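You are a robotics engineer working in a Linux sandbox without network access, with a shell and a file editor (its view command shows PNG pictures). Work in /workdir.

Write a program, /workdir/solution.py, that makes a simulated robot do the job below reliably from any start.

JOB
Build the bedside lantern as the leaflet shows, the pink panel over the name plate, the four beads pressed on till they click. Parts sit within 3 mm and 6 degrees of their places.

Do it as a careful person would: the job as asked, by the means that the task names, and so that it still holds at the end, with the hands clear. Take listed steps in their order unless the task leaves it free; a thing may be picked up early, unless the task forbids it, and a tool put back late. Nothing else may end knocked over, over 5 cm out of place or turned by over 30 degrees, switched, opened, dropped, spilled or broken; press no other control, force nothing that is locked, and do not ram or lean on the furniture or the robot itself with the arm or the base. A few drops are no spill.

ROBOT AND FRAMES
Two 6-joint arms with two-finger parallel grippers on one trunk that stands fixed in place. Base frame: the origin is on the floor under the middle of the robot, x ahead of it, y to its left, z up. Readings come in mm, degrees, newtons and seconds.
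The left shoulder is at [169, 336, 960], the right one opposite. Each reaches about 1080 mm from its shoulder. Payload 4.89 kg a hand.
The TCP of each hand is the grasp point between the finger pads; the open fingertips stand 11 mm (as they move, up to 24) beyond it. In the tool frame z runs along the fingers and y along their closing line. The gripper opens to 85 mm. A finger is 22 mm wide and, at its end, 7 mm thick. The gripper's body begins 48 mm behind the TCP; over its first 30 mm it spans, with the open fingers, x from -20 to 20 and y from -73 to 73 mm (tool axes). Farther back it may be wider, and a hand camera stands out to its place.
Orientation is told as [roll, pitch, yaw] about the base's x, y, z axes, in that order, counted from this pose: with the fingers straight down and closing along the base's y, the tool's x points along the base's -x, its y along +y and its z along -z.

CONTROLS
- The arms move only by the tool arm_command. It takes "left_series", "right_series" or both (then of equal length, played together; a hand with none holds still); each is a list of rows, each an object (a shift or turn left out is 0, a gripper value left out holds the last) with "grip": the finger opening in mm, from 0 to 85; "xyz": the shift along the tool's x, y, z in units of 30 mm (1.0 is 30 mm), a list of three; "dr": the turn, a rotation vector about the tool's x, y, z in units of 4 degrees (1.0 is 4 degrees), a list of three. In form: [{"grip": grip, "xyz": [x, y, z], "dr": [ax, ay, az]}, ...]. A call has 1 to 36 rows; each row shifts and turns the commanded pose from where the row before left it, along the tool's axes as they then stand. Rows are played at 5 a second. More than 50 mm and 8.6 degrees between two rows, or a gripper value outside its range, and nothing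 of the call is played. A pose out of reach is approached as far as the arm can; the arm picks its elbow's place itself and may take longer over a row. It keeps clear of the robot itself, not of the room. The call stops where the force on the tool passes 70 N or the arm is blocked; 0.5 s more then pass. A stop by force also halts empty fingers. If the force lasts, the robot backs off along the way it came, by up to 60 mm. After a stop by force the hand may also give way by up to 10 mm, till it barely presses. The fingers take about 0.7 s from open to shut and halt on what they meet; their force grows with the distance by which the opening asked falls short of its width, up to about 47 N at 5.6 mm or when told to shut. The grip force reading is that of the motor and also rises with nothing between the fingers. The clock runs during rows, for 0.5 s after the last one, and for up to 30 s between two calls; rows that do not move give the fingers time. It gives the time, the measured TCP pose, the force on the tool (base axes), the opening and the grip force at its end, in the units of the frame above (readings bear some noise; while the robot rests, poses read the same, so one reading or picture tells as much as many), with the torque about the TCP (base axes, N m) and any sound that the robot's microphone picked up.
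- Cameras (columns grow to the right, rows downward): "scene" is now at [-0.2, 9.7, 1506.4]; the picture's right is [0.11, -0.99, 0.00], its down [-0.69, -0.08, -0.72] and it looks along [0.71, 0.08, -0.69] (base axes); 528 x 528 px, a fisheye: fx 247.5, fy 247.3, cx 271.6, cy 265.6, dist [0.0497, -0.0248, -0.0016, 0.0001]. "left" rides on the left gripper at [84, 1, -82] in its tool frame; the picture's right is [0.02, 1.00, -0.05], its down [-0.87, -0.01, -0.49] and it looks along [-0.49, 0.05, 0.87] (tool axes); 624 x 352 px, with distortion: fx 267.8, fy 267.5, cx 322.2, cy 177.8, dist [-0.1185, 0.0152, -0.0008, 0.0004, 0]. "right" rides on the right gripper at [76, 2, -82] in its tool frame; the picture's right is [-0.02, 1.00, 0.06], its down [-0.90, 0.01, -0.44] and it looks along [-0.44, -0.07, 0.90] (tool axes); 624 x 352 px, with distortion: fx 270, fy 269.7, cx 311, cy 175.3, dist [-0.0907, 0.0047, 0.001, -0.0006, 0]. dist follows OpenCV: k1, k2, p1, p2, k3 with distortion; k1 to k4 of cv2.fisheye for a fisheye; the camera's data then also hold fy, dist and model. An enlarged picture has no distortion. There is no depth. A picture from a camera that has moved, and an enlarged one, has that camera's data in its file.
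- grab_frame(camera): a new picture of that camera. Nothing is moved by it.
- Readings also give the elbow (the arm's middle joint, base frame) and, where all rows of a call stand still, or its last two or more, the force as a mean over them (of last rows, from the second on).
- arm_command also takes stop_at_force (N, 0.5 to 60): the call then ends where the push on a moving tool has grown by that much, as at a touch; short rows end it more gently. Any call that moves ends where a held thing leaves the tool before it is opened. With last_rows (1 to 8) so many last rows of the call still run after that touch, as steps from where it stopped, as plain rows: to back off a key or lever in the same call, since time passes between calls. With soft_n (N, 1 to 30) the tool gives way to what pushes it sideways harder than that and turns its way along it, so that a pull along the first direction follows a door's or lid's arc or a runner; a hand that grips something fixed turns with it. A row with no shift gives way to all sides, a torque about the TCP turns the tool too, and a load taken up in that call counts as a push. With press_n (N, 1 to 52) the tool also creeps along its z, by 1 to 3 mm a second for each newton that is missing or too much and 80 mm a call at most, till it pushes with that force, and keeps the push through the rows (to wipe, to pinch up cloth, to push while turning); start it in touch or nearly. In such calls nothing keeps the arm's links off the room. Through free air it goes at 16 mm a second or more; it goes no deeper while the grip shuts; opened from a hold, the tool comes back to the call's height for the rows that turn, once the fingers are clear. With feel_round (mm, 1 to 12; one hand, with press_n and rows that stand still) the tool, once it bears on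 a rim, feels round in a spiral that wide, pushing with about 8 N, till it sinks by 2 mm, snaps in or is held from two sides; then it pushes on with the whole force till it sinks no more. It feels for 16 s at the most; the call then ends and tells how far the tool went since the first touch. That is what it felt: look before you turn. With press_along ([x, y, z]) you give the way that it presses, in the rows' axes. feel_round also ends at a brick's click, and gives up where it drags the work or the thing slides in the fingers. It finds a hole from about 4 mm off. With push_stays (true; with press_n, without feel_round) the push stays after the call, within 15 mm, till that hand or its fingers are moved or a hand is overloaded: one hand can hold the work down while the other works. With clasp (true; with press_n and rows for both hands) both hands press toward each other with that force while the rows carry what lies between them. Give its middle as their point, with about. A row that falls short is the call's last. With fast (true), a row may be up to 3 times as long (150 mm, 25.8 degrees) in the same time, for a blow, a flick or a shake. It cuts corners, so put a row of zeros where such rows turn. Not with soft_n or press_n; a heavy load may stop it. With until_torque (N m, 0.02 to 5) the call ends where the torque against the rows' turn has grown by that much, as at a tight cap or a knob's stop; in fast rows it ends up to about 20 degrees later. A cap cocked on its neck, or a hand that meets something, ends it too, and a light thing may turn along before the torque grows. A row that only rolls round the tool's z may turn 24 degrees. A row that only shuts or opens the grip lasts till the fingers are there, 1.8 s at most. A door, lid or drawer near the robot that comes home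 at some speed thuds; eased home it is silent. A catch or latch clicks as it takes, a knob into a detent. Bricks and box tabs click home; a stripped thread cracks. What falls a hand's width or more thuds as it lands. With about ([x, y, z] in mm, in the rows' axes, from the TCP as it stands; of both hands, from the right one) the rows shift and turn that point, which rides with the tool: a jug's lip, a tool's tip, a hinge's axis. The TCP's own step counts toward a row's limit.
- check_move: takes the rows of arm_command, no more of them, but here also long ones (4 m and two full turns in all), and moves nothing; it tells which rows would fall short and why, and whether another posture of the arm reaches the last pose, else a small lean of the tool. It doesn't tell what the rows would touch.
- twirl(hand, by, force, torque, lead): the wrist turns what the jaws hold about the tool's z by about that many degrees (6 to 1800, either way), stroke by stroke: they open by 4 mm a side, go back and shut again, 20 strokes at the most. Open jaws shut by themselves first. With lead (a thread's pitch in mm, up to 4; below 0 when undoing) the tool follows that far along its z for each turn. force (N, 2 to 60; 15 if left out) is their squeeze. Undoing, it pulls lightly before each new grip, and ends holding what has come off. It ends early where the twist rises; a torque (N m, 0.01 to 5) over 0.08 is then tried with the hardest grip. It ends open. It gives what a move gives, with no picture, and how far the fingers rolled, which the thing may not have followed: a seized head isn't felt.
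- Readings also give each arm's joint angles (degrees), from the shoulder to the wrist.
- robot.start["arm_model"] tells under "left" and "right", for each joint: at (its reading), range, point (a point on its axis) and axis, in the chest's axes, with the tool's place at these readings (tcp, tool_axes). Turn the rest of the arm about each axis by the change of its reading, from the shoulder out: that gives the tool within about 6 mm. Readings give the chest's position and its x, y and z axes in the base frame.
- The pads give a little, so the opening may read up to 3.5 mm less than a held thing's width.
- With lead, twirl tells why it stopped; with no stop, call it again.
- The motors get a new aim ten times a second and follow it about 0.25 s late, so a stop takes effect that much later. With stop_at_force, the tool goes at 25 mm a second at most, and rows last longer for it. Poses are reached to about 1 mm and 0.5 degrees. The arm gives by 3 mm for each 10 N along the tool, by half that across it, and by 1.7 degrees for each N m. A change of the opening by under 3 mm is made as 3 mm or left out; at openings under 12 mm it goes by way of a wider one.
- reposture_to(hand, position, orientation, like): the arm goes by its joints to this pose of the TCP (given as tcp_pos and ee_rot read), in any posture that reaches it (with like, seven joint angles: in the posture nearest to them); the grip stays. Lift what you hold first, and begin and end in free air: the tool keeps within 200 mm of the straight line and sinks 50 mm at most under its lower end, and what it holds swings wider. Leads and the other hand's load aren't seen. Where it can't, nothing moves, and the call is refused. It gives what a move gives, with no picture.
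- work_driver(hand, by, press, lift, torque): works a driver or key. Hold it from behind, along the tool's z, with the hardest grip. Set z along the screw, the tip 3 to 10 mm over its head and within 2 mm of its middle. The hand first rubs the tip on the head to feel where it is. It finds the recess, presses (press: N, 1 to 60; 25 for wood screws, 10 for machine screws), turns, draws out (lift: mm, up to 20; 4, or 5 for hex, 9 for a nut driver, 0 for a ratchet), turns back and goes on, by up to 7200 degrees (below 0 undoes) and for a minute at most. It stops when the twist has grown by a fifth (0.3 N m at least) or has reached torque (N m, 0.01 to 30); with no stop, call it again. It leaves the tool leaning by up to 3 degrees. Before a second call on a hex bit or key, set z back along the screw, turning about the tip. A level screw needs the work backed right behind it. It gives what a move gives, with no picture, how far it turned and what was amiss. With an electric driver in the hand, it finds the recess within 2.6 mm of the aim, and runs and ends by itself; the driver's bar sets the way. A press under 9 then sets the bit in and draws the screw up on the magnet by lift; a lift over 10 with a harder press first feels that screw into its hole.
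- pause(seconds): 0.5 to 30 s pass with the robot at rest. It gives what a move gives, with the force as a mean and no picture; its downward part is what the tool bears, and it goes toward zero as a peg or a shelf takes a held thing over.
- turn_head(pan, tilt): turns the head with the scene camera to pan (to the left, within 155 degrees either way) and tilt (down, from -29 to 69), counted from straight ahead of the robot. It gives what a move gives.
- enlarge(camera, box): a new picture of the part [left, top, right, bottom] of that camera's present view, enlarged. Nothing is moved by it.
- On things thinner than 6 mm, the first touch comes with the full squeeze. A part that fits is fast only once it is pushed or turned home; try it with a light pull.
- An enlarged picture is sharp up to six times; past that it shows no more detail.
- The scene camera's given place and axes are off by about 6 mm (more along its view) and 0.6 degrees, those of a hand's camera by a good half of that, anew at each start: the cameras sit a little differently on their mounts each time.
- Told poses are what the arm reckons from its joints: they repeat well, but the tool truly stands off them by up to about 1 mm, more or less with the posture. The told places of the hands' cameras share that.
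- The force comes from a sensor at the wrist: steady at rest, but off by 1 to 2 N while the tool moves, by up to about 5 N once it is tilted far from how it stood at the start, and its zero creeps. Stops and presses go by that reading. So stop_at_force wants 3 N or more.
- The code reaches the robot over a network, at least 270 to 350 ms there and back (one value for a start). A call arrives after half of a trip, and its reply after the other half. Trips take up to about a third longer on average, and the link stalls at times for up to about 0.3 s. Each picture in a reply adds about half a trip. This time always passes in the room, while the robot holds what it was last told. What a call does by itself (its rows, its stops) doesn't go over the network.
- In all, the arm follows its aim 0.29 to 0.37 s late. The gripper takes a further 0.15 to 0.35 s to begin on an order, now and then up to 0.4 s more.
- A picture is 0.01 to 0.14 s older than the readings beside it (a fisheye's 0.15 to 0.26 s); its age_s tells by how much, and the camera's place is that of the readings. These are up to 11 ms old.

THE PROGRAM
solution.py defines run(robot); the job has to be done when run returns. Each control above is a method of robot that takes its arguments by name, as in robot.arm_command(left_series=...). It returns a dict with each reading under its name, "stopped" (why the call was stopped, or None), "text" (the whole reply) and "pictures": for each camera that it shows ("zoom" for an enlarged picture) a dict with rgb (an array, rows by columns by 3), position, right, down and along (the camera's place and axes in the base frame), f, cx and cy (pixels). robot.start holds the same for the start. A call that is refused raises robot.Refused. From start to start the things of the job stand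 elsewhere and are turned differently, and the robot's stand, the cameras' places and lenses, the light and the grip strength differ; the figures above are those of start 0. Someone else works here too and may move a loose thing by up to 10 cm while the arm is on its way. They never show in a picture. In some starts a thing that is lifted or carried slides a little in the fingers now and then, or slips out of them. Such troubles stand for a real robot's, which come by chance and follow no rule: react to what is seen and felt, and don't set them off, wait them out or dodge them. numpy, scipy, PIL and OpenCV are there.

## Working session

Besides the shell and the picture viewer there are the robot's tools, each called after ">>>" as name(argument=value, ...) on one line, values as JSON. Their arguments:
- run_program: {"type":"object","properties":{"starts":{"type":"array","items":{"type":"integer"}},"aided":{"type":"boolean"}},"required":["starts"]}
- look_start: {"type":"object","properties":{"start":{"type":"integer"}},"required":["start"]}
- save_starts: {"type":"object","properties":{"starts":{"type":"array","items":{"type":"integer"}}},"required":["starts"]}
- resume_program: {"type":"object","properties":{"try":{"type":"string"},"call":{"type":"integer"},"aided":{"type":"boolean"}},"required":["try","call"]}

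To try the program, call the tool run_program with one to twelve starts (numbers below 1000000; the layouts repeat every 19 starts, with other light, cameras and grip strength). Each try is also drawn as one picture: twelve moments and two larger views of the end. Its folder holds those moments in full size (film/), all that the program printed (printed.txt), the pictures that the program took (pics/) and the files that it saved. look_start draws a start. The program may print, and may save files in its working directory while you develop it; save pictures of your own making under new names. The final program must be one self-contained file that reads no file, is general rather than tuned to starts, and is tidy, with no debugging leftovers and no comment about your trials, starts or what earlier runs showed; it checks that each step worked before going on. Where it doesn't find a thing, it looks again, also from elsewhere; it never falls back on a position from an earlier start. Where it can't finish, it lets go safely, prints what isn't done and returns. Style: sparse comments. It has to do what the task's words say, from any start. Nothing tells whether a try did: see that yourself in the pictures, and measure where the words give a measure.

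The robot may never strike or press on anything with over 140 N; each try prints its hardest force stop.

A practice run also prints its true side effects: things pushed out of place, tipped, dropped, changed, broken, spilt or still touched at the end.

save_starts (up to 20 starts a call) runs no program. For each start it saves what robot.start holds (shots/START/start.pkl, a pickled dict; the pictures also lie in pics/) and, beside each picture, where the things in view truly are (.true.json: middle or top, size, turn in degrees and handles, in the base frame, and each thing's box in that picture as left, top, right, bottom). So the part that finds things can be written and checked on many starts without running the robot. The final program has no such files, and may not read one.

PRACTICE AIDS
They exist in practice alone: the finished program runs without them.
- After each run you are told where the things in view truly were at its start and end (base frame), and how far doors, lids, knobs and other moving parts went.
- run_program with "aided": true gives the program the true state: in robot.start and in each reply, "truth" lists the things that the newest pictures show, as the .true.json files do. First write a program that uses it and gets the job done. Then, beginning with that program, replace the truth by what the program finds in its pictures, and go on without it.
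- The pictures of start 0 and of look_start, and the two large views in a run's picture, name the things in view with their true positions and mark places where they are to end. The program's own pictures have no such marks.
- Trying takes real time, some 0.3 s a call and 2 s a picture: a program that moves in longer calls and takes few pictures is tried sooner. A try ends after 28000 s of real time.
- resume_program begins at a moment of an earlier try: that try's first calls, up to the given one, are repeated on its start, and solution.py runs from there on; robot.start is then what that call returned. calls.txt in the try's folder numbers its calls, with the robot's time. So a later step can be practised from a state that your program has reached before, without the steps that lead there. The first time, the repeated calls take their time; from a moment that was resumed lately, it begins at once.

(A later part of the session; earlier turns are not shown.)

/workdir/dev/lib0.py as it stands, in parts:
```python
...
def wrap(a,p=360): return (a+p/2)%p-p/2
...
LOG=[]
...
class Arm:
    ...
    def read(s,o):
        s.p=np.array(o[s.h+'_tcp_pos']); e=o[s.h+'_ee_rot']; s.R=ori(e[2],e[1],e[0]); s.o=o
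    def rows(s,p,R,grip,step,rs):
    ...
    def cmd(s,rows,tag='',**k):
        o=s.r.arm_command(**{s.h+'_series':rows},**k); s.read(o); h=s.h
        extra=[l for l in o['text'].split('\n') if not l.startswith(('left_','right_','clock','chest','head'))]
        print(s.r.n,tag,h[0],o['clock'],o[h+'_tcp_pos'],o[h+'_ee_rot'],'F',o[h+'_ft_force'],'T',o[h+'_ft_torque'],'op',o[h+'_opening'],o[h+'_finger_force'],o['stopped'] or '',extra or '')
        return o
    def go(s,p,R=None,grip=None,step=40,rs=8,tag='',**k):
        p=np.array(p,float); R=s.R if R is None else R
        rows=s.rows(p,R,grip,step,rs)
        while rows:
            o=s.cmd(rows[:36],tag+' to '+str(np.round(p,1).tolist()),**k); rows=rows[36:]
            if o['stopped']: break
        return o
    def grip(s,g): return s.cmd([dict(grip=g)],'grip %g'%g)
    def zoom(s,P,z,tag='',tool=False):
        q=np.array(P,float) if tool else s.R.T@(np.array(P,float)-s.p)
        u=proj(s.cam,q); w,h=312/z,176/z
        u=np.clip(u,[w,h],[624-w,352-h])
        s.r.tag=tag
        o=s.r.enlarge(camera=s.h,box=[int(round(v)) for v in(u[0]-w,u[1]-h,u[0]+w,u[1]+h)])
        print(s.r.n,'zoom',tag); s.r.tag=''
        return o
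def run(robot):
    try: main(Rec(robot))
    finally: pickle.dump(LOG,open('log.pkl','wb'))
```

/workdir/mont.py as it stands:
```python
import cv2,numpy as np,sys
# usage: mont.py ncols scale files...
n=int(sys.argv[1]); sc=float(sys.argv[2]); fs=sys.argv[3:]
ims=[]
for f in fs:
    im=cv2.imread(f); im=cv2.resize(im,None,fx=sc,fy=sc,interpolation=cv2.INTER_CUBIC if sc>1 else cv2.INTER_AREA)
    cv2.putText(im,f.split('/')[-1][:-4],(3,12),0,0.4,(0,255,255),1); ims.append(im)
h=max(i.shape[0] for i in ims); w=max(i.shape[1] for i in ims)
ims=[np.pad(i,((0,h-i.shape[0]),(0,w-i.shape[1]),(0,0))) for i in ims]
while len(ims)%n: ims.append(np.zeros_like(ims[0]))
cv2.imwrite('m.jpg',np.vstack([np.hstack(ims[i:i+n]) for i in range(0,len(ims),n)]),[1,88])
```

```bash
cd /workdir; d=$(ls -d runs/*|tail -1); ls $d $d/pics | tr '\n' ' ' | cut -c1-1500; cat $d/printed.txt
```

```text
runs/004_start4: calls.txt film film.png log.pkl pics printed.txt solution.py  runs/004_start4/pics: 000_left.json 000_left.png 000_right.json 000_right.png 000_scene.json 000_scene.png 003_zoom.json 003_zoom.png 006_zoom.json 006_zoom.png 008_zoom.json 008_zoom.png 011_zoom.json 011_zoom.png 013_zoom.json 013_zoom.png 017_zoom.json 017_zoom.png 020_zoom.json 020_zoom.png 022_zoom.json 022_zoom.png 023_zoom.json 023_zoom.png 026_zoom.json 026_zoom.png 031_zoom.json 031_zoom.png 036_zoom.json 036_zoom.png 040_zoom.json 040_zoom.png 045_zoom.json 045_zoom.png 050_zoom.json 050_zoom.png 051_zoom.json 051_zoom.png 059_zoom.json 059_zoom.png 060_zoom.json 060_zoom.png 064_zoom.json 064_zoom.png 065_zoom.json 065_zoom.png 066_zoom.json 066_zoom.png 067_scene.json 067_scene.png 069_zoom.json 069_zoom.png 070_zoom.json 070_zoom.png 073_zoom.json 073_zoom.png 074_zoom.json 074_zoom.png 
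1  to [450.0, 450.0, 1050.0] l 2.5 [450.3, 449.0, 1050.0] [-0.2, -0.1, 0.0] F [0.0, 0.1, 0.0] T [0.0, -0.01, -0.01] op 85.2 0.0  ["left joints allow a turn about the tool's z of: [150.0, -200.0]"]
2  to [728.0, -44.0, 964.0] r 4.8 [727.8, -43.4, 963.5] [-0.1, 0.0, 0.0] F [0.7, 0.1, -0.2] T [-0.01, 0.11, 0.0] op 85.2 0.0  ["right joints allow a turn about the tool's z of: [150.0, -190.0]"]
3 zoom base0
4 grip 85 r 6.5 [727.8, -43.8, 963.9] [0.1, 0.0, 0.0] F [1.1, -0.1, 0.1] T [0.02, 0.17, 0.0] op 85.2 0.2  ["right joints allow a turn about the tool's z of: [150.0, -190.0]"]
5 zoom fing85
6 grip 40 r 9.1 [727.8, -43.8, 963.8] [0.1, 0.0, 0.0] F [0.9, -0.4, 0.1] T [0.06, 0.16, 0.01] op 39.9 0.0  ["right joints allow a turn about the tool's z of: [150.0, -190.0]"]
7 zoom fing40
8 grip 18 r 11.2 [727.8, -43.8, 963.8] [0.1, 0.0, 0.0] F [0.8, -0.4, -0.1] T [0.06, 0.14, 0.0] op 18.0 0.0  ["right joints allow a turn about the tool's z of: [150.0, -190.0]"]
9 zoom fing18
10 grip 0 r 13.3 [727.8, -43.8, 963.8] [0.1, 0.0, 0.0] F [1.1, -0.1, 0.0] T [0.02, 0.18, 0.01] op 0.0 45.6  ["right joints allow a turn about the tool's z of: [150.0, -190.0]"]
11 zoom fing0
12 grip 85 r 15.9 [727.8, -43.8, 963.8] [0.1, 0.0, 0.0] F [1.1, -0.2, 0.1] T [0.03, 0.17, 0.0] op 84.9 0.1  ["right joints allow a turn about the tool's z of: [150.0, -190.0]"]
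13  to [728.0, -44.0, 964.0] r 19.3 [727.9, -43.9, 963.8] [0.0, 0.0, -90.0] F [0.3, 0.0, 0.0] T [-0.01, 0.05, -0.02] op 84.9 0.1  ["right joints allow a turn about the tool's z of: [60.0, -280.0]"]
14 zoom base-90
15  to [728.0, -44.0, 964.0] r 25.5 [727.7, -44.1, 964.1] [0.1, -0.1, 90.1] F [0.6, -0.2, 0.3] T [0.03, 0.09, -0.02] op 84.9 0.1  ["right joints allow a turn about the tool's z of: [240.0, -100.0]"]
16 zoom base90
17  to [728.0, -44.0, 834.0] r 29.9 [728.0, -44.2, 834.4] [-0.1, -0.2, -19.0] F [0.2, 0.1, 0.7] T [0.01, 0.03, 0.0] op 84.9 0.0  ["right joints allow a turn about the tool's z of: [130.0, -210.0]"]
18 zoom baselow
19 zoom ring
20  to [709.5, -72.5, 824.0] r 32.2 [710.2, -72.7, 823.0] [0.0, -0.2, -18.9] F [0.5, 0.1, 0.1] T [-0.02, 0.09, 0.0] op 84.9 0.1  ["right joints allow a turn about the tool's z of: [130.0, -210.0]"]
21 zoom socket
22  to [669.5, -72.5, 964.0] r 34.6 [668.9, -72.6, 965.1] [0.0, 0.0, -18.9] F [-0.1, 0.0, 0.1] T [0.02, -0.01, -0.02] op 84.9 0.0  ["right joints allow a turn about the tool's z of: [130.0, -210.0]"]
23  to [583.0, -212.0, 964.0] r 36.6 [583.9, -211.7, 964.2] [0.1, 0.2, -0.2] F [0.4, 0.3, 0.3] T [-0.06, 0.07, 0.01] op 84.9 0.1  ["right joints allow a turn about the tool's z of: [160.0, -180.0]"]
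24  to [583.0, -212.0, 844.0] r 38.5 [582.5, -212.4, 843.6] [-0.2, -0.2, 0.3] F [0.5, 0.0, 1.2] T [-0.01, 0.08, 0.0] op 84.9 0.1  ["right joints allow a turn about the tool's z of: [160.0, -180.0]"]
25 zoom candle
26  to [583.0, -212.0, 776.0] r 40.4 [583.2, -212.1, 776.4] [-0.2, -0.2, 0.3] F [0.5, 0.7, 0.1] T [-0.09, 0.09, 0.01] op 64.8 0.0  ["right joints allow a turn about the tool's z of: [160.0, -180.0]"]
27 grip 0 r 43.0 [583.1, -212.2, 776.4] [-0.2, -0.3, 0.3] F [-0.1, 0.3, 3.2] T [-0.04, 0.05, 0.02] op 42.9 59.0  ["right joints allow a turn about the tool's z of: [160.0, -180.0]"]
28  to [583.0, -212.0, 964.0] r 45.2 [583.4, -212.1, 963.4] [-0.2, -0.3, 0.3] F [0.2, 0.3, -0.3] T [-0.05, 0.03, -0.01] op 42.9 58.8  ["right joints allow a turn about the tool's z of: [160.0, -180.0]"]
29 zoom candle held
30  to [728.0, -44.0, 964.0] r 47.9 [728.7, -43.9, 963.6] [-0.2, -0.2, 0.3] F [0.2, 0.0, -0.1] T [-0.01, 0.04, -0.01] op 42.9 58.7  ["right joints allow a turn about the tool's z of: [150.0, -190.0]"]
31  to [728.0, -44.0, 813.0] r 49.9 [728.0, -43.6, 813.6] [-0.2, -0.3, 0.3] F [0.1, -0.4, -0.2] T [0.07, 0.02, 0.0] op 42.9 59.3  ["right joints allow a turn about the tool's z of: [150.0, -190.0]"]
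32 zoom candle over
33  to [728.0, -44.0, 791.0] r 52.8 [727.6, -43.8, 800.1] [-0.1, -0.2, 0.3] F [0.2, -0.2, 1.1] T [0.07, -0.01, 0.0] op 42.9 58.6 stopped in row 8 (right hand): the force on the tool changed by as much as was asked; the commanded pose now lies on the row's line, as far along as the tool got ["right joints allow a turn about the tool's z of: [150.0, -190.0]", "stopped in row 8 (right hand): the force on the tool changed by as much as was asked; the commanded pose now lies on the row's line, as far along as the tool got"]
34 grip 65 r 54.6 [727.6, -43.8, 800.1] [-0.1, -0.2, 0.3] F [-0.2, -0.3, 0.1] T [0.05, -0.01, 0.0] op 64.8 0.0  ["right joints allow a turn about the tool's z of: [150.0, -190.0]"]
35  to [728.0, -44.0, 884.0] r 56.2 [728.0, -44.7, 883.7] [-0.1, -0.3, 0.3] F [0.7, 0.3, 0.0] T [-0.04, 0.1, -0.02] op 64.8 0.0  ["right joints allow a turn about the tool's z of: [150.0, -190.0]"]
36 zoom candle placed
37  to [728.0, -44.0, 964.0] r 58.4 [727.9, -43.9, 964.1] [-0.1, -0.3, 0.3] F [0.1, 0.4, -0.4] T [-0.06, 0.01, -0.03] op 64.8 0.0  ["right joints allow a turn about the tool's z of: [150.0, -190.0]"]
38  to [725.0, -241.0, 964.0] r 61.7 [724.2, -240.2, 964.3] [0.1, 0.2, 82.8] F [0.4, -0.4, -0.1] T [0.06, 0.08, -0.02] op 64.8 0.0  ["right joints allow a turn about the tool's z of: [250.0, -90.0]"]
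39  to [725.0, -241.0, 924.0] r 63.2 [725.7, -241.1, 924.5] [0.1, 0.2, 82.7] F [0.5, 0.1, 0.6] T [0.0, 0.06, 0.0] op 64.8 0.0  ["right joints allow a turn about the tool's z of: [250.0, -90.0]"]
40 zoom post top
41 zoom post
42 grip 40 r 66.1 [725.6, -241.1, 924.6] [0.1, 0.2, 82.7] F [0.6, -0.1, 0.6] T [0.02, 0.07, -0.01] op 39.9 0.0  ["right joints allow a turn about the tool's z of: [250.0, -90.0]"]
43  to [725.0, -241.0, 864.0] r 67.5 [724.8, -240.9, 863.7] [0.1, 0.2, 82.7] F [0.7, -0.4, 0.4] T [0.05, 0.12, 0.0] op 39.9 0.0  ["right joints allow a turn about the tool's z of: [250.0, -90.0]"]
44 grip 0 r 69.4 [724.7, -241.0, 863.4] [0.1, 0.2, 82.7] F [0.4, -0.1, 0.3] T [0.01, 0.09, 0.0] op 17.7 59.0  ["right joints allow a turn about the tool's z of: [250.0, -90.0]"]
45  to [725.0, -241.0, 899.0] r 71.4 [724.3, -241.1, 898.8] [0.1, 0.3, 82.7] F [0.0, 0.1, -0.2] T [-0.03, 0.02, -0.02] op 17.7 59.9  ["right joints allow a turn about the tool's z of: [250.0, -90.0]"]
46  to [725.0, -241.0, 1039.0] r 73.3 [725.5, -240.9, 1039.6] [0.1, 0.2, 82.7] F [0.5, 0.3, -0.3] T [-0.03, 0.09, -0.04] op 17.7 59.4  ["right joints allow a turn about the tool's z of: [250.0, -90.0]"]
47 zoom post held
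48 zoom post foot
49  to [560.0, -100.0, 1100.0] r 77.5 [560.0, -101.4, 1101.2] [-0.1, 0.1, 0.1] F [0.4, -0.3, 0.2] T [0.05, 0.06, -0.02] op 17.7 60.1  ["right joints allow a turn about the tool's z of: [150.0, -190.0]"]
50  to [560.0, 80.0, 950.0] l 81.4 [559.4, 81.3, 948.8] [-0.1, -60.7, -89.9] F [2.8, 1.5, 0.9] T [0.03, 0.36, -0.29] op 85.2 0.0  ["left joints allow a turn about the tool's z of: [80.0, -260.0]"]
51 zoom post side
52 zoom tenon side
53 zoom top side
55  to [560.0, -100.0, 1000.0] r 85.2 [560.2, -99.1, 999.1] [0.2, -0.1, 0.1] F [0.6, 0.0, -0.6] T [-0.01, 0.09, 0.0] op 17.7 59.8  ["right joints allow a turn about the tool's z of: [150.0, -190.0]"]
56 zoom hand side
57 zoom pin side
58  to [560.0, -100.0, 1000.0] r 89.8 [559.7, -99.8, 1000.6] [0.1, 0.0, 90.1] F [0.8, 0.0, -0.1] T [-0.02, 0.14, -0.01] op 17.7 59.6  ["right joints allow a turn about the tool's z of: [240.0, -100.0]"]
59 zoom hand front
60 zoom pin front
```

```bash
cd /workdir; d=runs/004_start4; python3 -c "
import pickle
L=pickle.load(open('$d/log.pkl','rb'))
print([(l['call'][:3],round(l['real'],1),list(l['out'].get('pictures',{}))) for l in L[:14]])
print(sum(l['real'] for l in L), sum(l['real'] for l in L if l['call']=='enlarge'))
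print(list(L[0]['out'].keys())); print(len(L[1]['out']['truth']), L[1]['out']['truth'][:1])
print([t for l in L for t in l['out'].get('truth',[]) if 'leaf' in t['name']][:1])
"; p=$d/pics; python3 mont.py 3 1 $p/{003,006,008,011,013,017,022,023,026,031,036,040}_zoom.png
```

```text
[('arm', 1.7, []), ('arm', 1.5, []), ('enl', 0.7, ['zoom']), ('arm', 1.0, []), ('enl', 0.6, ['zoom']), ('arm', 1.4, []), ('enl', 0.6, ['zoom']), ('arm', 1.2, []), ('enl', 0.8, ['zoom']), ('arm', 1.3, []), ('enl', 0.6, ['zoom']), ('arm', 1.6, []), ('arm', 2.3, []), ('enl', 0.8, ['zoom'])]
93.68849730491638 19.76631736755371
['stopped', 'text', 'clock', 'left_tcp_pos', 'left_ee_rot', 'left_ft_force', 'left_ft_torque', 'left_opening', 'left_finger_force', 'left_joint angles', 'left_elbow', 'right_tcp_pos', 'right_ee_rot', 'right_ft_force', 'right_ft_torque', 'right_opening', 'right_finger_force', 'right_joint angles', 'right_elbow', "left joints allow a turn about the tool's z of", 'chest position', 'chest axes', 'head pan, tilt', 'truth', 'pictures']
16 [{'name': 'lantern base', 'centre': [728.0, -44.0, 751.0], 'size': [130.0, 130.0, 33.0], 'yaw': -109.0, 'tilt': 0, 'foot_top_z': [734.0, 767.0]}]
[{'name': 'lantern leaflet', 'centre': [971.0, 57.0, 867.0], 'size': [420.0, 193.0, 265.0], 'yaw': -82.0, 'tilt': 0, 'foot_top_z': [734.0, 999.0]}]
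```

View /workdir/m.jpg

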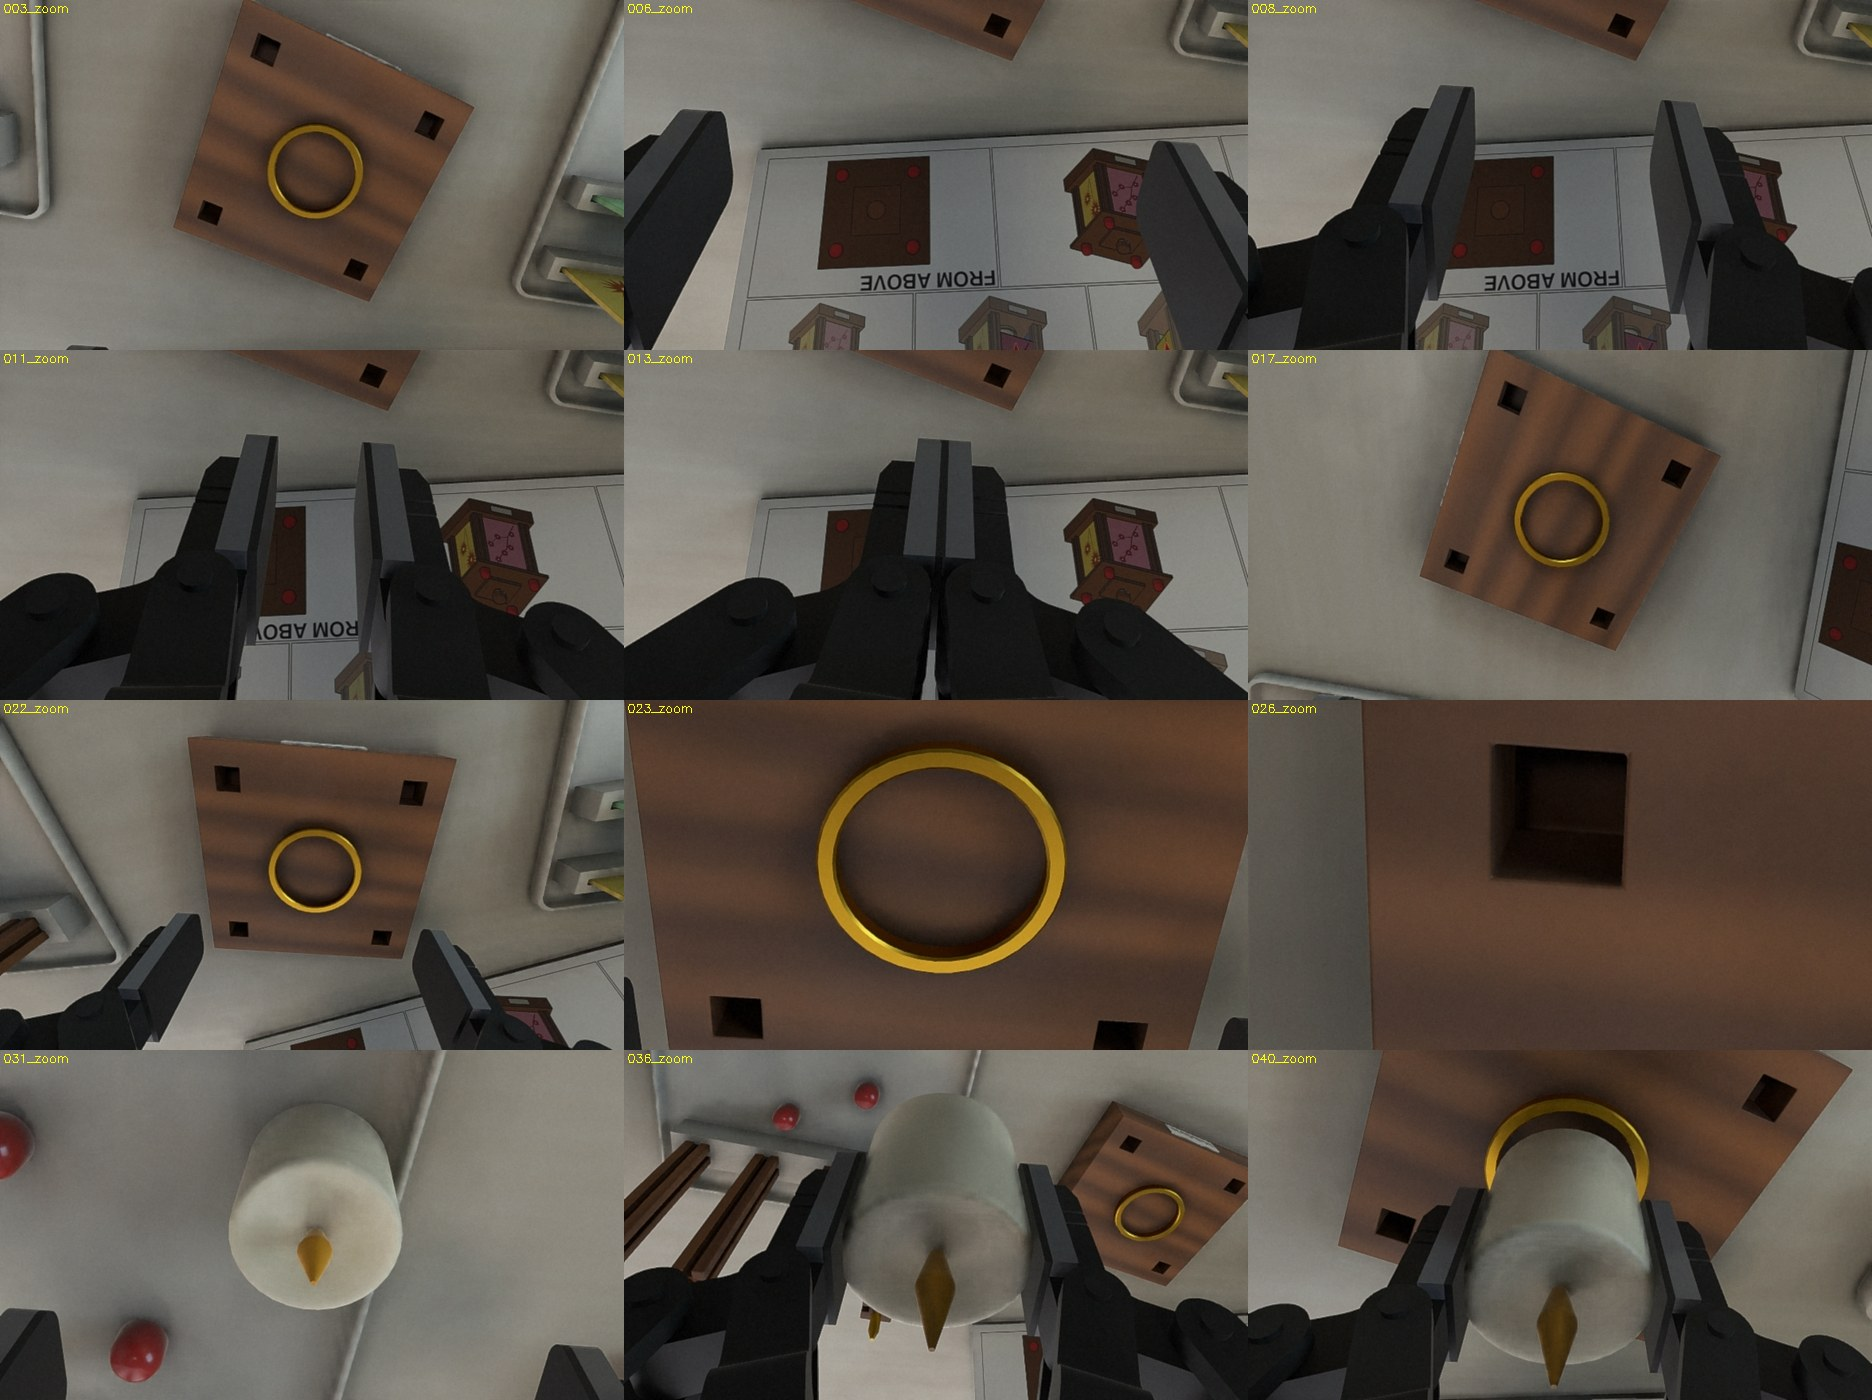

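```bash
cd /workdir; p=runs/004_start4/pics; python3 mont.py 3 1 $p/{045,050,051,059,060,064,065,066,069,070,073,074}_zoom.png
```

```text
(no output)
```

View /workdir/m.jpg

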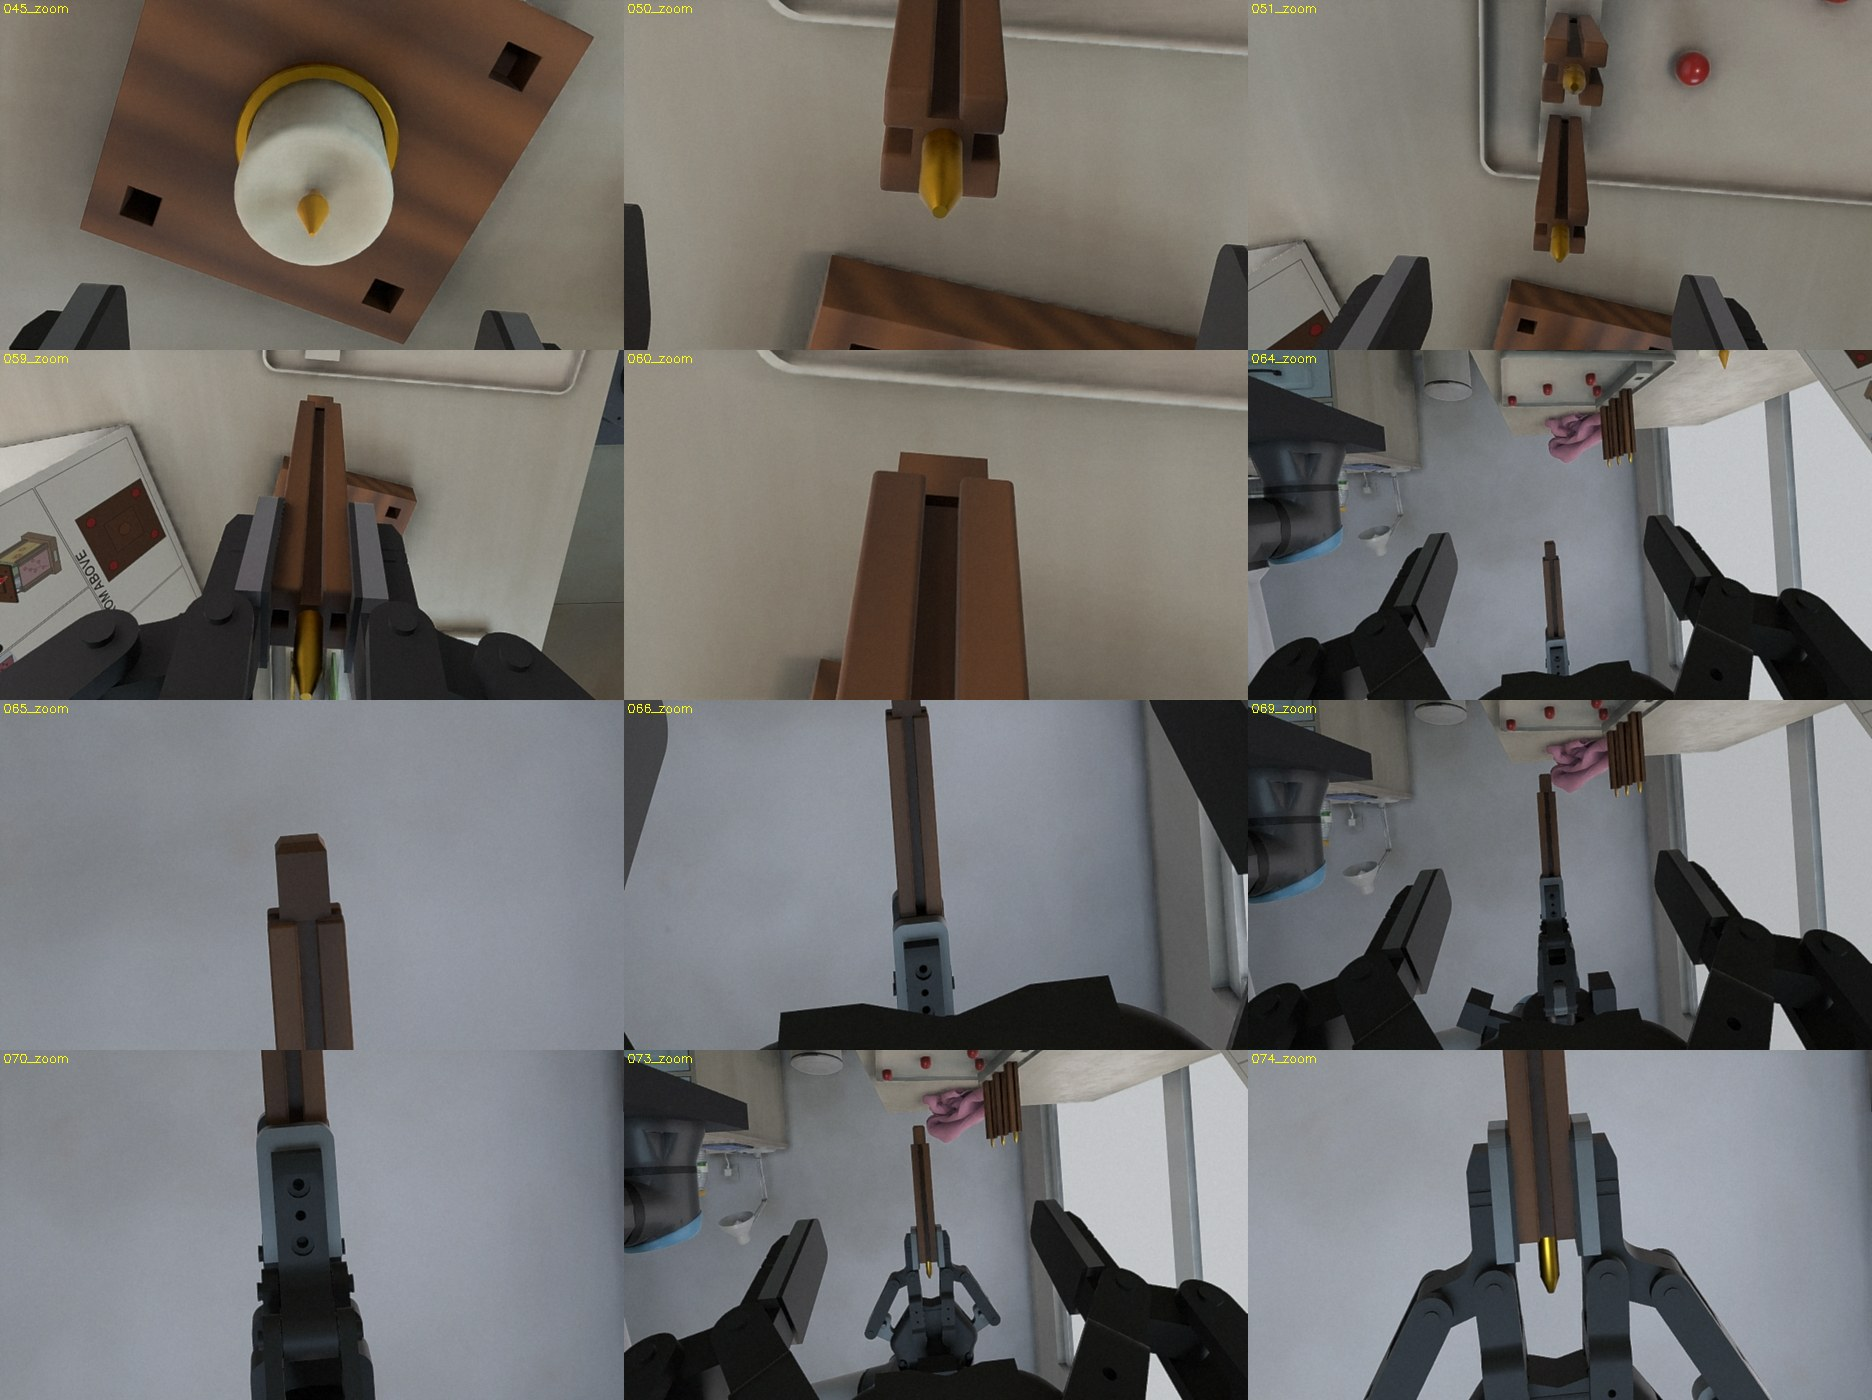

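```bash
cd /workdir; cat > dev/v0.py <<'E'
import numpy as np, cv2, json, pickle, glob
from scipy.spatial.transform import Rotation as Rot
from scipy.optimize import least_squares
DOWN=np.diag([-1.,1.,-1.])
def rz(a): return Rot.from_euler('z',a,degrees=True).as_matrix()
def rv(v): return Rot.from_rotvec(v,degrees=True).as_matrix()
def ori(yaw,pitch=0,roll=0): return Rot.from_euler('xyz',[roll,pitch,yaw],degrees=True).as_matrix()@DOWN
class View:
    def __init__(s,p):
        s.rgb=p['rgb'].astype(np.float32); s.pos0=np.array(p['position'],float)
        U,_,V=np.linalg.svd(np.array([p['right'],p['down'],p['along']],float)); s.R0=U@V
        s.f=p['f']; s.c=np.array([p['cx'],p['cy']]); s.fix(np.zeros(6))
    def fix(s,d): s.pos=s.pos0+s.R0.T@d[:3]; s.R=rv(d[3:])@s.R0; return s
    def px(s,P):
        v=(np.asarray(P,float)-s.pos)@s.R.T
        return s.c+s.f*v[...,:2]/v[...,2:]
    def ray(s,u):
        u=(np.asarray(u,float)-s.c)/s.f
        return np.concatenate([u,np.ones_like(u[...,:1])],-1)@s.R
    def on(s,u,z,ax=2):
        d=s.ray(u); return s.pos+d*((z-s.pos[ax])/d[...,ax:ax+1])
def load(d,n,kind='zoom'):
    p=json.load(open(f'{d}/pics/{n:03d}_{kind}.json')); p['rgb']=cv2.imread(f'{d}/pics/{n:03d}_{kind}.png')[...,::-1]
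    return p
def pics(d):
    L=pickle.load(open(d+'/log.pkl','rb')); fs=sorted(glob.glob(d+'/pics/*_zoom.png'),key=lambda f:int(f.split('/')[-1].split('_')[0])); out=[]; last=None
    for l in L:
        if 'clock' in l['out']: last=l['out']
        if l['call']=='enlarge':
            f=fs[len(out)]; p=dict(l['out']['pictures']['zoom']); p['rgb']=cv2.imread(f)[...,::-1]
            v=View(p); v.tag=l['tag']; v.file=f; v.cam=l['args']['camera']; v.read=last; v.truth=l['out'].get('truth'); out.append(v)
    return out
def seg(a,b,n,t0=.12,t1=.88):
    a,b=np.array(a,float),np.array(b,float); t=np.linspace(t0,t1,n)[:,None]
    return a+(b-a)*t,np.tile((b-a)/np.linalg.norm(b-a),(n,1))
def circ(c,r,n,a0=0,a1=360):
    a=np.radians(np.linspace(a0,a1,n,endpoint=False))
    return np.array(c)+r*np.c_[np.cos(a),np.sin(a),0*a],np.c_[-np.sin(a),np.cos(a),0*a]
def sq(c,h,n):
    C=[np.array(c)+[h*x,h*y,0] for x,y in((1,1),(-1,1),(-1,-1),(1,-1))]
    return [seg(C[i],C[(i+1)%4],n) for i in range(4)]
def cat(L): return np.vstack([l[0] for l in L]),np.vstack([l[1] for l in L])
def search(v,P,T,r):
    u=v.px(P); t=v.px(P+T*.1)-u; t/=np.linalg.norm(t,axis=1)[:,None]; n=np.c_[-t[:,1],t[:,0]]
    k=np.arange(-r-2,r+2.1,.5)
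    g=(u[:,None,None]+n[:,None,None]*k[None,:,None,None]+t[:,None,None]*np.arange(-2,3)[None,None,:,None]).astype(np.float32).reshape(len(u),-1,2)
    pr=cv2.remap(v.rgb,g[...,0],g[...,1],cv2.INTER_CUBIC,borderMode=cv2.BORDER_REPLICATE).reshape(len(u),len(k),5,3).mean(2)
    from scipy.ndimage import gaussian_filter1d
    d=np.linalg.norm(gaussian_filter1d(pr,1.6,axis=1,order=1,mode='nearest'),axis=2)
    i=d[:,3:-3].argmax(1)+3; j=np.arange(len(u)); a,b,c=d[j,i-1],d[j,i],d[j,i+1]
    off=k[i]+.5*np.clip(.5*(a-c)/np.minimum(a-2*b+c,-1e-6),-1,1)
    h,w=v.rgb.shape[:2]
    ok=(b>1)&(b>=a)&(b>=c)&(u[:,0]>4)&(u[:,1]>4)&(u[:,0]<w-4)&(u[:,1]<h-4)
    return u+n*off[:,None],n,ok
def fit(model,x0,sig,views,rs=(20,10,5,3,2),show=False):
    x0=np.array(x0,float); x=x0.copy(); sig=np.array(sig,float)
    for r in rs:
        M=[search(v,*model(x,v),r) for v in views]
        def res(x):
            return np.concatenate([(((lambda P:v.px(P))(model(x,v)[0])-q)*n).sum(1)[ok] for v,(q,n,ok) in zip(views,M)]+[(x-x0)/sig*.3])
        o=least_squares(res,x,loss='cauchy',f_scale=max(.4,r/5),x_scale=sig); x=o.x
    e=res(x)[:-len(x)]
    if show:
        ims=[]
        for v,(q,n,ok) in zip(views,M):
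            im=np.ascontiguousarray(v.rgb[...,::-1]).astype(np.uint8); P=model(x,v)[0]
            for u,qq,nn,k in zip(v.px(P),q,n,ok):
                if abs(u).max()<3000: cv2.circle(im,tuple((u*16).astype(int).tolist()),16,(0,255,0) if k and abs((u-qq)@nn)<.8 else (0,0,255),-1,shift=4)
            ims.append(im)
        while len(ims)%2 and len(ims)>1: ims.append(ims[0]*0)
        cv2.imwrite('/workdir/m.jpg',np.vstack([np.hstack(ims[i:i+2]) for i in range(0,len(ims),2)]),[1,92])
    return x,np.median(abs(e)),(abs(e)<1).mean()
np.set_printoptions(precision=2,suppress=True,linewidth=160)
E
cat > dev/t1.py <<'E'
from v0 import *
V=pics('../runs/004_start4')
for v in V[:5]: print(v.tag,v.pos0,np.round(v.R0[2]*1000,1),v.read['right_tcp_pos'],v.read['right_ee_rot'])
vs=[v for v in V if v.tag in('base0','base-90','base90','baselow','ring','socket')]
def model(x,v):
    v.fix(x[7:13])
    L=sq([0,0,0],x[4],14)
    for a,b in((1,1),(-1,1),(-1,-1),(1,-1)): L+=sq([a*x[5],b*x[5],0],x[6],4)
    P,T=cat(L); R=rz(x[3]); return P@R.T+x[:3],T@R.T
x0=[728,-44,761,-109,65,46.5,6.2]+[0]*6
x,m,f=fit(model,x0,[10]*7+[3]*3+[.5]*3,vs[:4]); print(x,m,f)
x,m,f=fit(model,x,[10]*7+[3]*3+[.5]*3,vs,rs=(8,4,2)); print(x,m,f)
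for v in vs:
    y,m,f=fit(model,x,[10]*4+[1e-4]*9,[v],rs=(3,2)); print(v.tag,(y-x)[:4],m,f)
v=vs[4]
def m2(y,v): return cat([circ([x[0],x[1],y[0]],y[1],40),circ([x[0],x[1],y[0]],y[2],40)])
print(fit(m2,[767,24,27.5],[9]*3,vs[:5],rs=(6,4,2)))
E
cd dev; python3 t1.py
```

```text
base0 [ 648.4  -45.4 1046. ] [ 462.3   36.4 -886. ] [727.8, -43.4, 963.5] [-0.1, 0.0, 0.0]
fing85 [ 648.5  -45.7 1046.1] [ 462.7   36.7 -885.8] [727.8, -43.8, 963.9] [0.1, 0.0, 0.0]
fing40 [ 648.5  -45.7 1046.1] [ 462.7   36.7 -885.8] [727.8, -43.8, 963.8] [0.1, 0.0, 0.0]
fing18 [ 648.5  -45.7 1046.1] [ 462.7   36.7 -885.8] [727.8, -43.8, 963.8] [0.1, 0.0, 0.0]
fing0 [ 648.5  -45.8 1046.1] [ 462.7   36.7 -885.8] [727.8, -43.8, 963.8] [0.1, 0.0, 0.0]
[ 727.65  -43.47  764.51 -108.46   64.86   47.2     6.07   -0.42    3.57    3.13    0.15    0.04    0.06] 0.12248525911364666 0.9498956158663883
[ 727.66  -43.47  764.14 -108.3    64.77   47.18    6.09   -0.68    3.3     3.73    0.16   -0.04    0.17] 0.14579728305688222 0.9574074074074074
base0 [-0.04 -0.   -0.16 -0.01] 0.1315219182385855 0.9416666666666667
base-90 [ 0.03 -0.05 -0.04 -0.03] 0.10962419849719274 0.9583333333333334
base90 [ 0.04  0.1  -0.12 -0.03] 0.12436081645685626 1.0
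baselow [-0.04 -0.04 -0.13 -0.03] 0.09750383510601415 0.940677966101695
ring [ 0.12  0.05  0.1  -0.05] 0.12668414154669475 1.0
socket [-0.02  0.02  0.02  0.02] 0.100854025068711 1.0
(array([769.66,  22.64,  26.2 ]), np.float64(0.30631903369158964), np.float64(0.8622448979591837))
```

```bash
cd /workdir; python3 - <<'E'
s=open('dev/lib0.py').read()
s=s.replace("""o=s.r.arm_command(**{s.h+'_series':rows},**k); s.read(o); h=s.h
        extra=[l for l in o['text'].split('\\n') if not l.startswith(('left_','right_','clock','chest','head'))]
        print(s.r.n,tag,h[0],o['clock'],o[h+'_tcp_pos'],o[h+'_ee_rot'],'F',o[h+'_ft_force'],'T',o[h+'_ft_torque'],'op',o[h+'_opening'],o[h+'_finger_force'],o['stopped'] or '',extra or '')""",
"""o=s.r.arm_command(**{s.h+'_series':rows},**k); h=s.h; s.o=o
        if o['stopped']: s.p=np.array(o[h+'_tcp_pos'])
        extra=[l[:60] for l in o['text'].split('\\n') if not l.startswith(('left','right','clock','chest','head'))]
        print(s.r.n,tag,h[0],o[h+'_tcp_pos'],o[h+'_ee_rot'],'F',o[h+'_ft_force'],'op',o[h+'_opening'],extra or '')""")
s=s.replace("""        rows=s.rows(p,R,grip,step,rs)
""","""        rows=s.rows(p,R,grip,step,rs)+[{}]*2; s.p=p; s.R=R
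""")
s=s.replace("    finally: pickle.dump(LOG,open('log.pkl','wb'))","    finally: pickle.dump(LOG,open('log.pkl','wb')); print(' '*2500)")
open('dev/lib0.py','w').write(s)
E
cat > dev/e2.py <<'E'
def main(r):
    T=r.start['truth']; g=lambda n:[t for t in T if t['name'].endswith(n)]
    L,R=Arm(r,'left'),Arm(r,'right')
    s=.984; B=np.array([727.66,-43.47,0]); yb=-18.4; z0=734; top=z0+28*s; H=z0+330
    at=lambda P,z:[P[0],P[1],z]
    L.go([450,450,1050])
    for p,(a,b) in zip(g('post'),((1,1),(1,-1),(-1,1),(-1,-1))):
        P=p['centre']; zt=p['foot_top_z'][1]; y=wrap(p['yaw'],90)
        R.go(at(P,H),ori(y),grip=30); R.go(at(P,zt-22)); R.grip(0); R.go(at(P,zt+10),step=8); R.go(at(P,H))
        S=B+rz(yb)@[a*48*s,b*48*s,0]; zs=top+132.5*s-22
        R.go(at(S,H),ori(yb)); R.go(at(S,zs+25)); R.zoom(at(S,top),5,'post over')
        R.go(at(S,zs-4),step=3,stop_at_force=8,tag='INS'); R.grip(35); R.go(at(S,H))
    R.go([450,-450,1100],ori(0))
    L.go(at(B,H),ori(yb))
    for yaw in (-80,80,yb):
        L.go(at(B,z0+260),ori(yaw)); L.zoom(at(B,top+110),1.2,'posts')
    L.go(at(B,H))
    for i,(n,a) in enumerate((('blue',0),('green',90),('yellow',-90),('pink',180))):
        p=g(n+' lantern panel')[0]; P=p['centre']; zt=p['foot_top_z'][1]; y=-95
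        L.go(at(P,H),ori(y),grip=25)
        if i==0:
            L.go(at([700,210],z0+260),ori(0)); L.zoom([760,210,810],1.2,'panels'); L.go(at(P,H),ori(y))
        L.go(at(P,zt+45)); L.zoom(at(P,zt-20),1.6,'panel above')
        L.go(at(P,zt+4)); L.grip(0); L.go(at(P,zt+40),step=8); L.go(at(P,H)); L.zoom([20,0,20],1.3,'panel held',tool=True)
        if i==0:
            L.go([560,100,1080],ori(0)); R.go([560,-80,930],ori(90,-61)); R.zoom([560,100,1020],2.2,'panel side'); 
            L.go([560,100,1080],ori(-170)); R.zoom([560,100,1020],2.2,'panel side2'); R.go([450,-450,1100],ori(0))
        S=B+rz(yb+a)@[48*s,0,0]; y=yb+(-90 if a in(0,180) else 0); zs=top+112*s+4
        L.go(at(S,H),ori(y)); L.go(at(S,zs+120*s)); L.zoom([20,0,110],2,'panel over',tool=True)
        L.go(at(S,zs-4),step=5,stop_at_force=6,tag='INS'); L.grip(20); L.go(at(S,H))
    L.go(at(B,z0+260),ori(yb)); L.zoom(at(B,top+110),1.2,'walls'); L.go(at(B,H))
    p=g('roof')[0]; P=p['centre']; zt=p['foot_top_z'][1]; y=5
    L.go(at(P,H),ori(y),grip=45); L.go(at(P,zt+90)); L.zoom(P,1.4,'roof')
    L.go(at(P,zt+8)); L.grip(0); L.go(at(P,zt+40),step=8); L.go(at(P,H)); L.zoom([20,0,20],1,'roof held',tool=True)
    L.go([560,100,1060],ori(0)); R.go([560,-80,930],ori(90,-61)); R.zoom([560,100,1030],2.8,'roof side'); L.go([560,100,1120]); R.zoom([560,100,1085],2.5,'roof under'); R.go([450,-450,1100],ori(0))
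    L.go(at(B,H),ori(yb)); zs=top+116*s+31+8
    L.go(at(B,zs+25)); L.zoom([20,0,20],1,'roof over',tool=True); L.go(at(B,zs-5),step=3,stop_at_force=8,tag='INS'); L.grip(45); L.go(at(B,zs+90)); L.zoom(at(B,zs-30),1.3,'roof on'); L.go(at(B,H)); L.go([450,450,1050],ori(0))
    for i,(p,(a,b)) in enumerate(zip(g('bead')[:2],((1,1),(-1,-1)))):
        P=p['centre']; zt=p['foot_top_z'][1]; zg=z0+4+26
        R.go(at(P,H),ori(0),grip=35); R.go(at(P,zg+40)); R.zoom(P,4,'bead'); R.go(at(P,zg)); R.grip(0); R.go(at(P,H)); R.zoom([0,0,15],4,'bead held',tool=True)
        if i==0:
            R.go([560,-100,1060],ori(90)); L.go([560,30,930],ori(-90,-61)); L.zoom([560,-100,1043],6,'bead side'); R.go([560,-100,1120],ori(90,-50)); L.zoom([560,-88,1108],6,'bead under'); L.go([450,450,1050],ori(0))
        S=B+rz(yb)@[a*48*s,b*48*s,0]; zs=top+(116+8)*s+26
        R.go(at(S,H),ori(yb)); R.go(at(S,zs+20)); R.zoom([0,0,25],4,'bead over',tool=True)
        R.go(at(S,zs-5),step=2,stop_at_force=5,tag='INS')
        for k in range(9):
            o=R.go(R.p-[0,0,1.5],tag='INS')
            if o['right_ft_force'][2]>45: break
        R.go(at(S,o['right_tcp_pos'][2])); R.grip(35); R.go(at(S,zs+30)); R.zoom(at(S,zs-18),5,'bead on'); R.go(at(S,H))
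E
cat dev/lib0.py dev/e2.py > solution.py
```

```text
(no output)
```

>>> run_program(starts=[4], aided=true)

```text
start 4: the program ran to its end; ended at 430 s after 201 calls; force stops 0; side effects: none; picture: runs/005_start4/film.png
truly, at the start (base frame, mm): lantern base middle [728.0, -44.0, 751.0], turned -109.0 degrees; battery candle middle [583.0, -212.0, 770.0], turned 85.0 degrees; corner post middle [725.0, -241.0, 815.0], turned 83.0 degrees; corner post middle [718.0, -291.0, 815.0], turned 83.0 degrees; corner post middle [711.0, -342.0, 815.0], turned -94.0 degrees; corner post middle [705.0, -392.0, 815.0], turned 83.0 degrees; yellow lantern panel middle [780.0, 157.0, 795.0], turned -95.0 degrees; pink lantern panel middle [743.0, 265.0, 795.0], turned -95.0 degrees; green lantern panel middle [733.0, 162.0, 795.0], turned -95.0 degrees; blue lantern panel middle [790.0, 261.0, 795.0], turned -95.0 degrees; lantern roof middle [644.0, 231.0, 754.0], turned 95.0 degrees; roof bead middle [653.0, -268.0, 747.0], turned 153.0 degrees; roof bead middle [581.0, -306.0, 747.0], turned 73.0 degrees; roof bead middle [677.0, -329.0, 747.0], turned 27.0 degrees; lantern post tray middle [632.0, -306.0, 746.0], turned -97.0 degrees; lantern panel tray middle [684.0, 218.0, 746.0], turned -95.0 degrees
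truly, at the end (base frame, mm): lantern base middle [727.0, -44.0, 751.0], turned -109.0 degrees; battery candle middle [583.0, -212.0, 770.0], turned 85.0 degrees; corner post middle [792.0, -16.0, 819.0], turned 71.0 degrees; corner post middle [757.0, -104.0, 818.0], turned 71.0 degrees; corner post middle [694.0, 19.0, 819.0], turned -108.0 degrees; corner post middle [667.0, -73.0, 818.0], turned 72.0 degrees; yellow lantern panel middle [712.0, -88.0, 817.0], turned -18.0 degrees; pink lantern panel middle [542.0, 40.0, 735.0], turned -76.0 degrees; green lantern panel middle [745.0, 2.0, 821.0], turned -21.0 degrees; blue lantern panel middle [767.0, -53.0, 817.0], turned -104.0 degrees; lantern roof middle [723.0, -43.0, 908.0], turned 71.0 degrees; roof bead middle [788.0, -15.0, 908.0], turned 140.0 degrees; roof bead middle [668.0, -74.0, 907.0], turned 54.0 degrees; roof bead middle [513.0, -360.0, 747.0], turned -112.0 degrees; roof bead middle [677.0, -329.0, 747.0], turned 27.0 degrees; lantern post tray middle [632.0, -306.0, 746.0], turned -97.0 degrees
```

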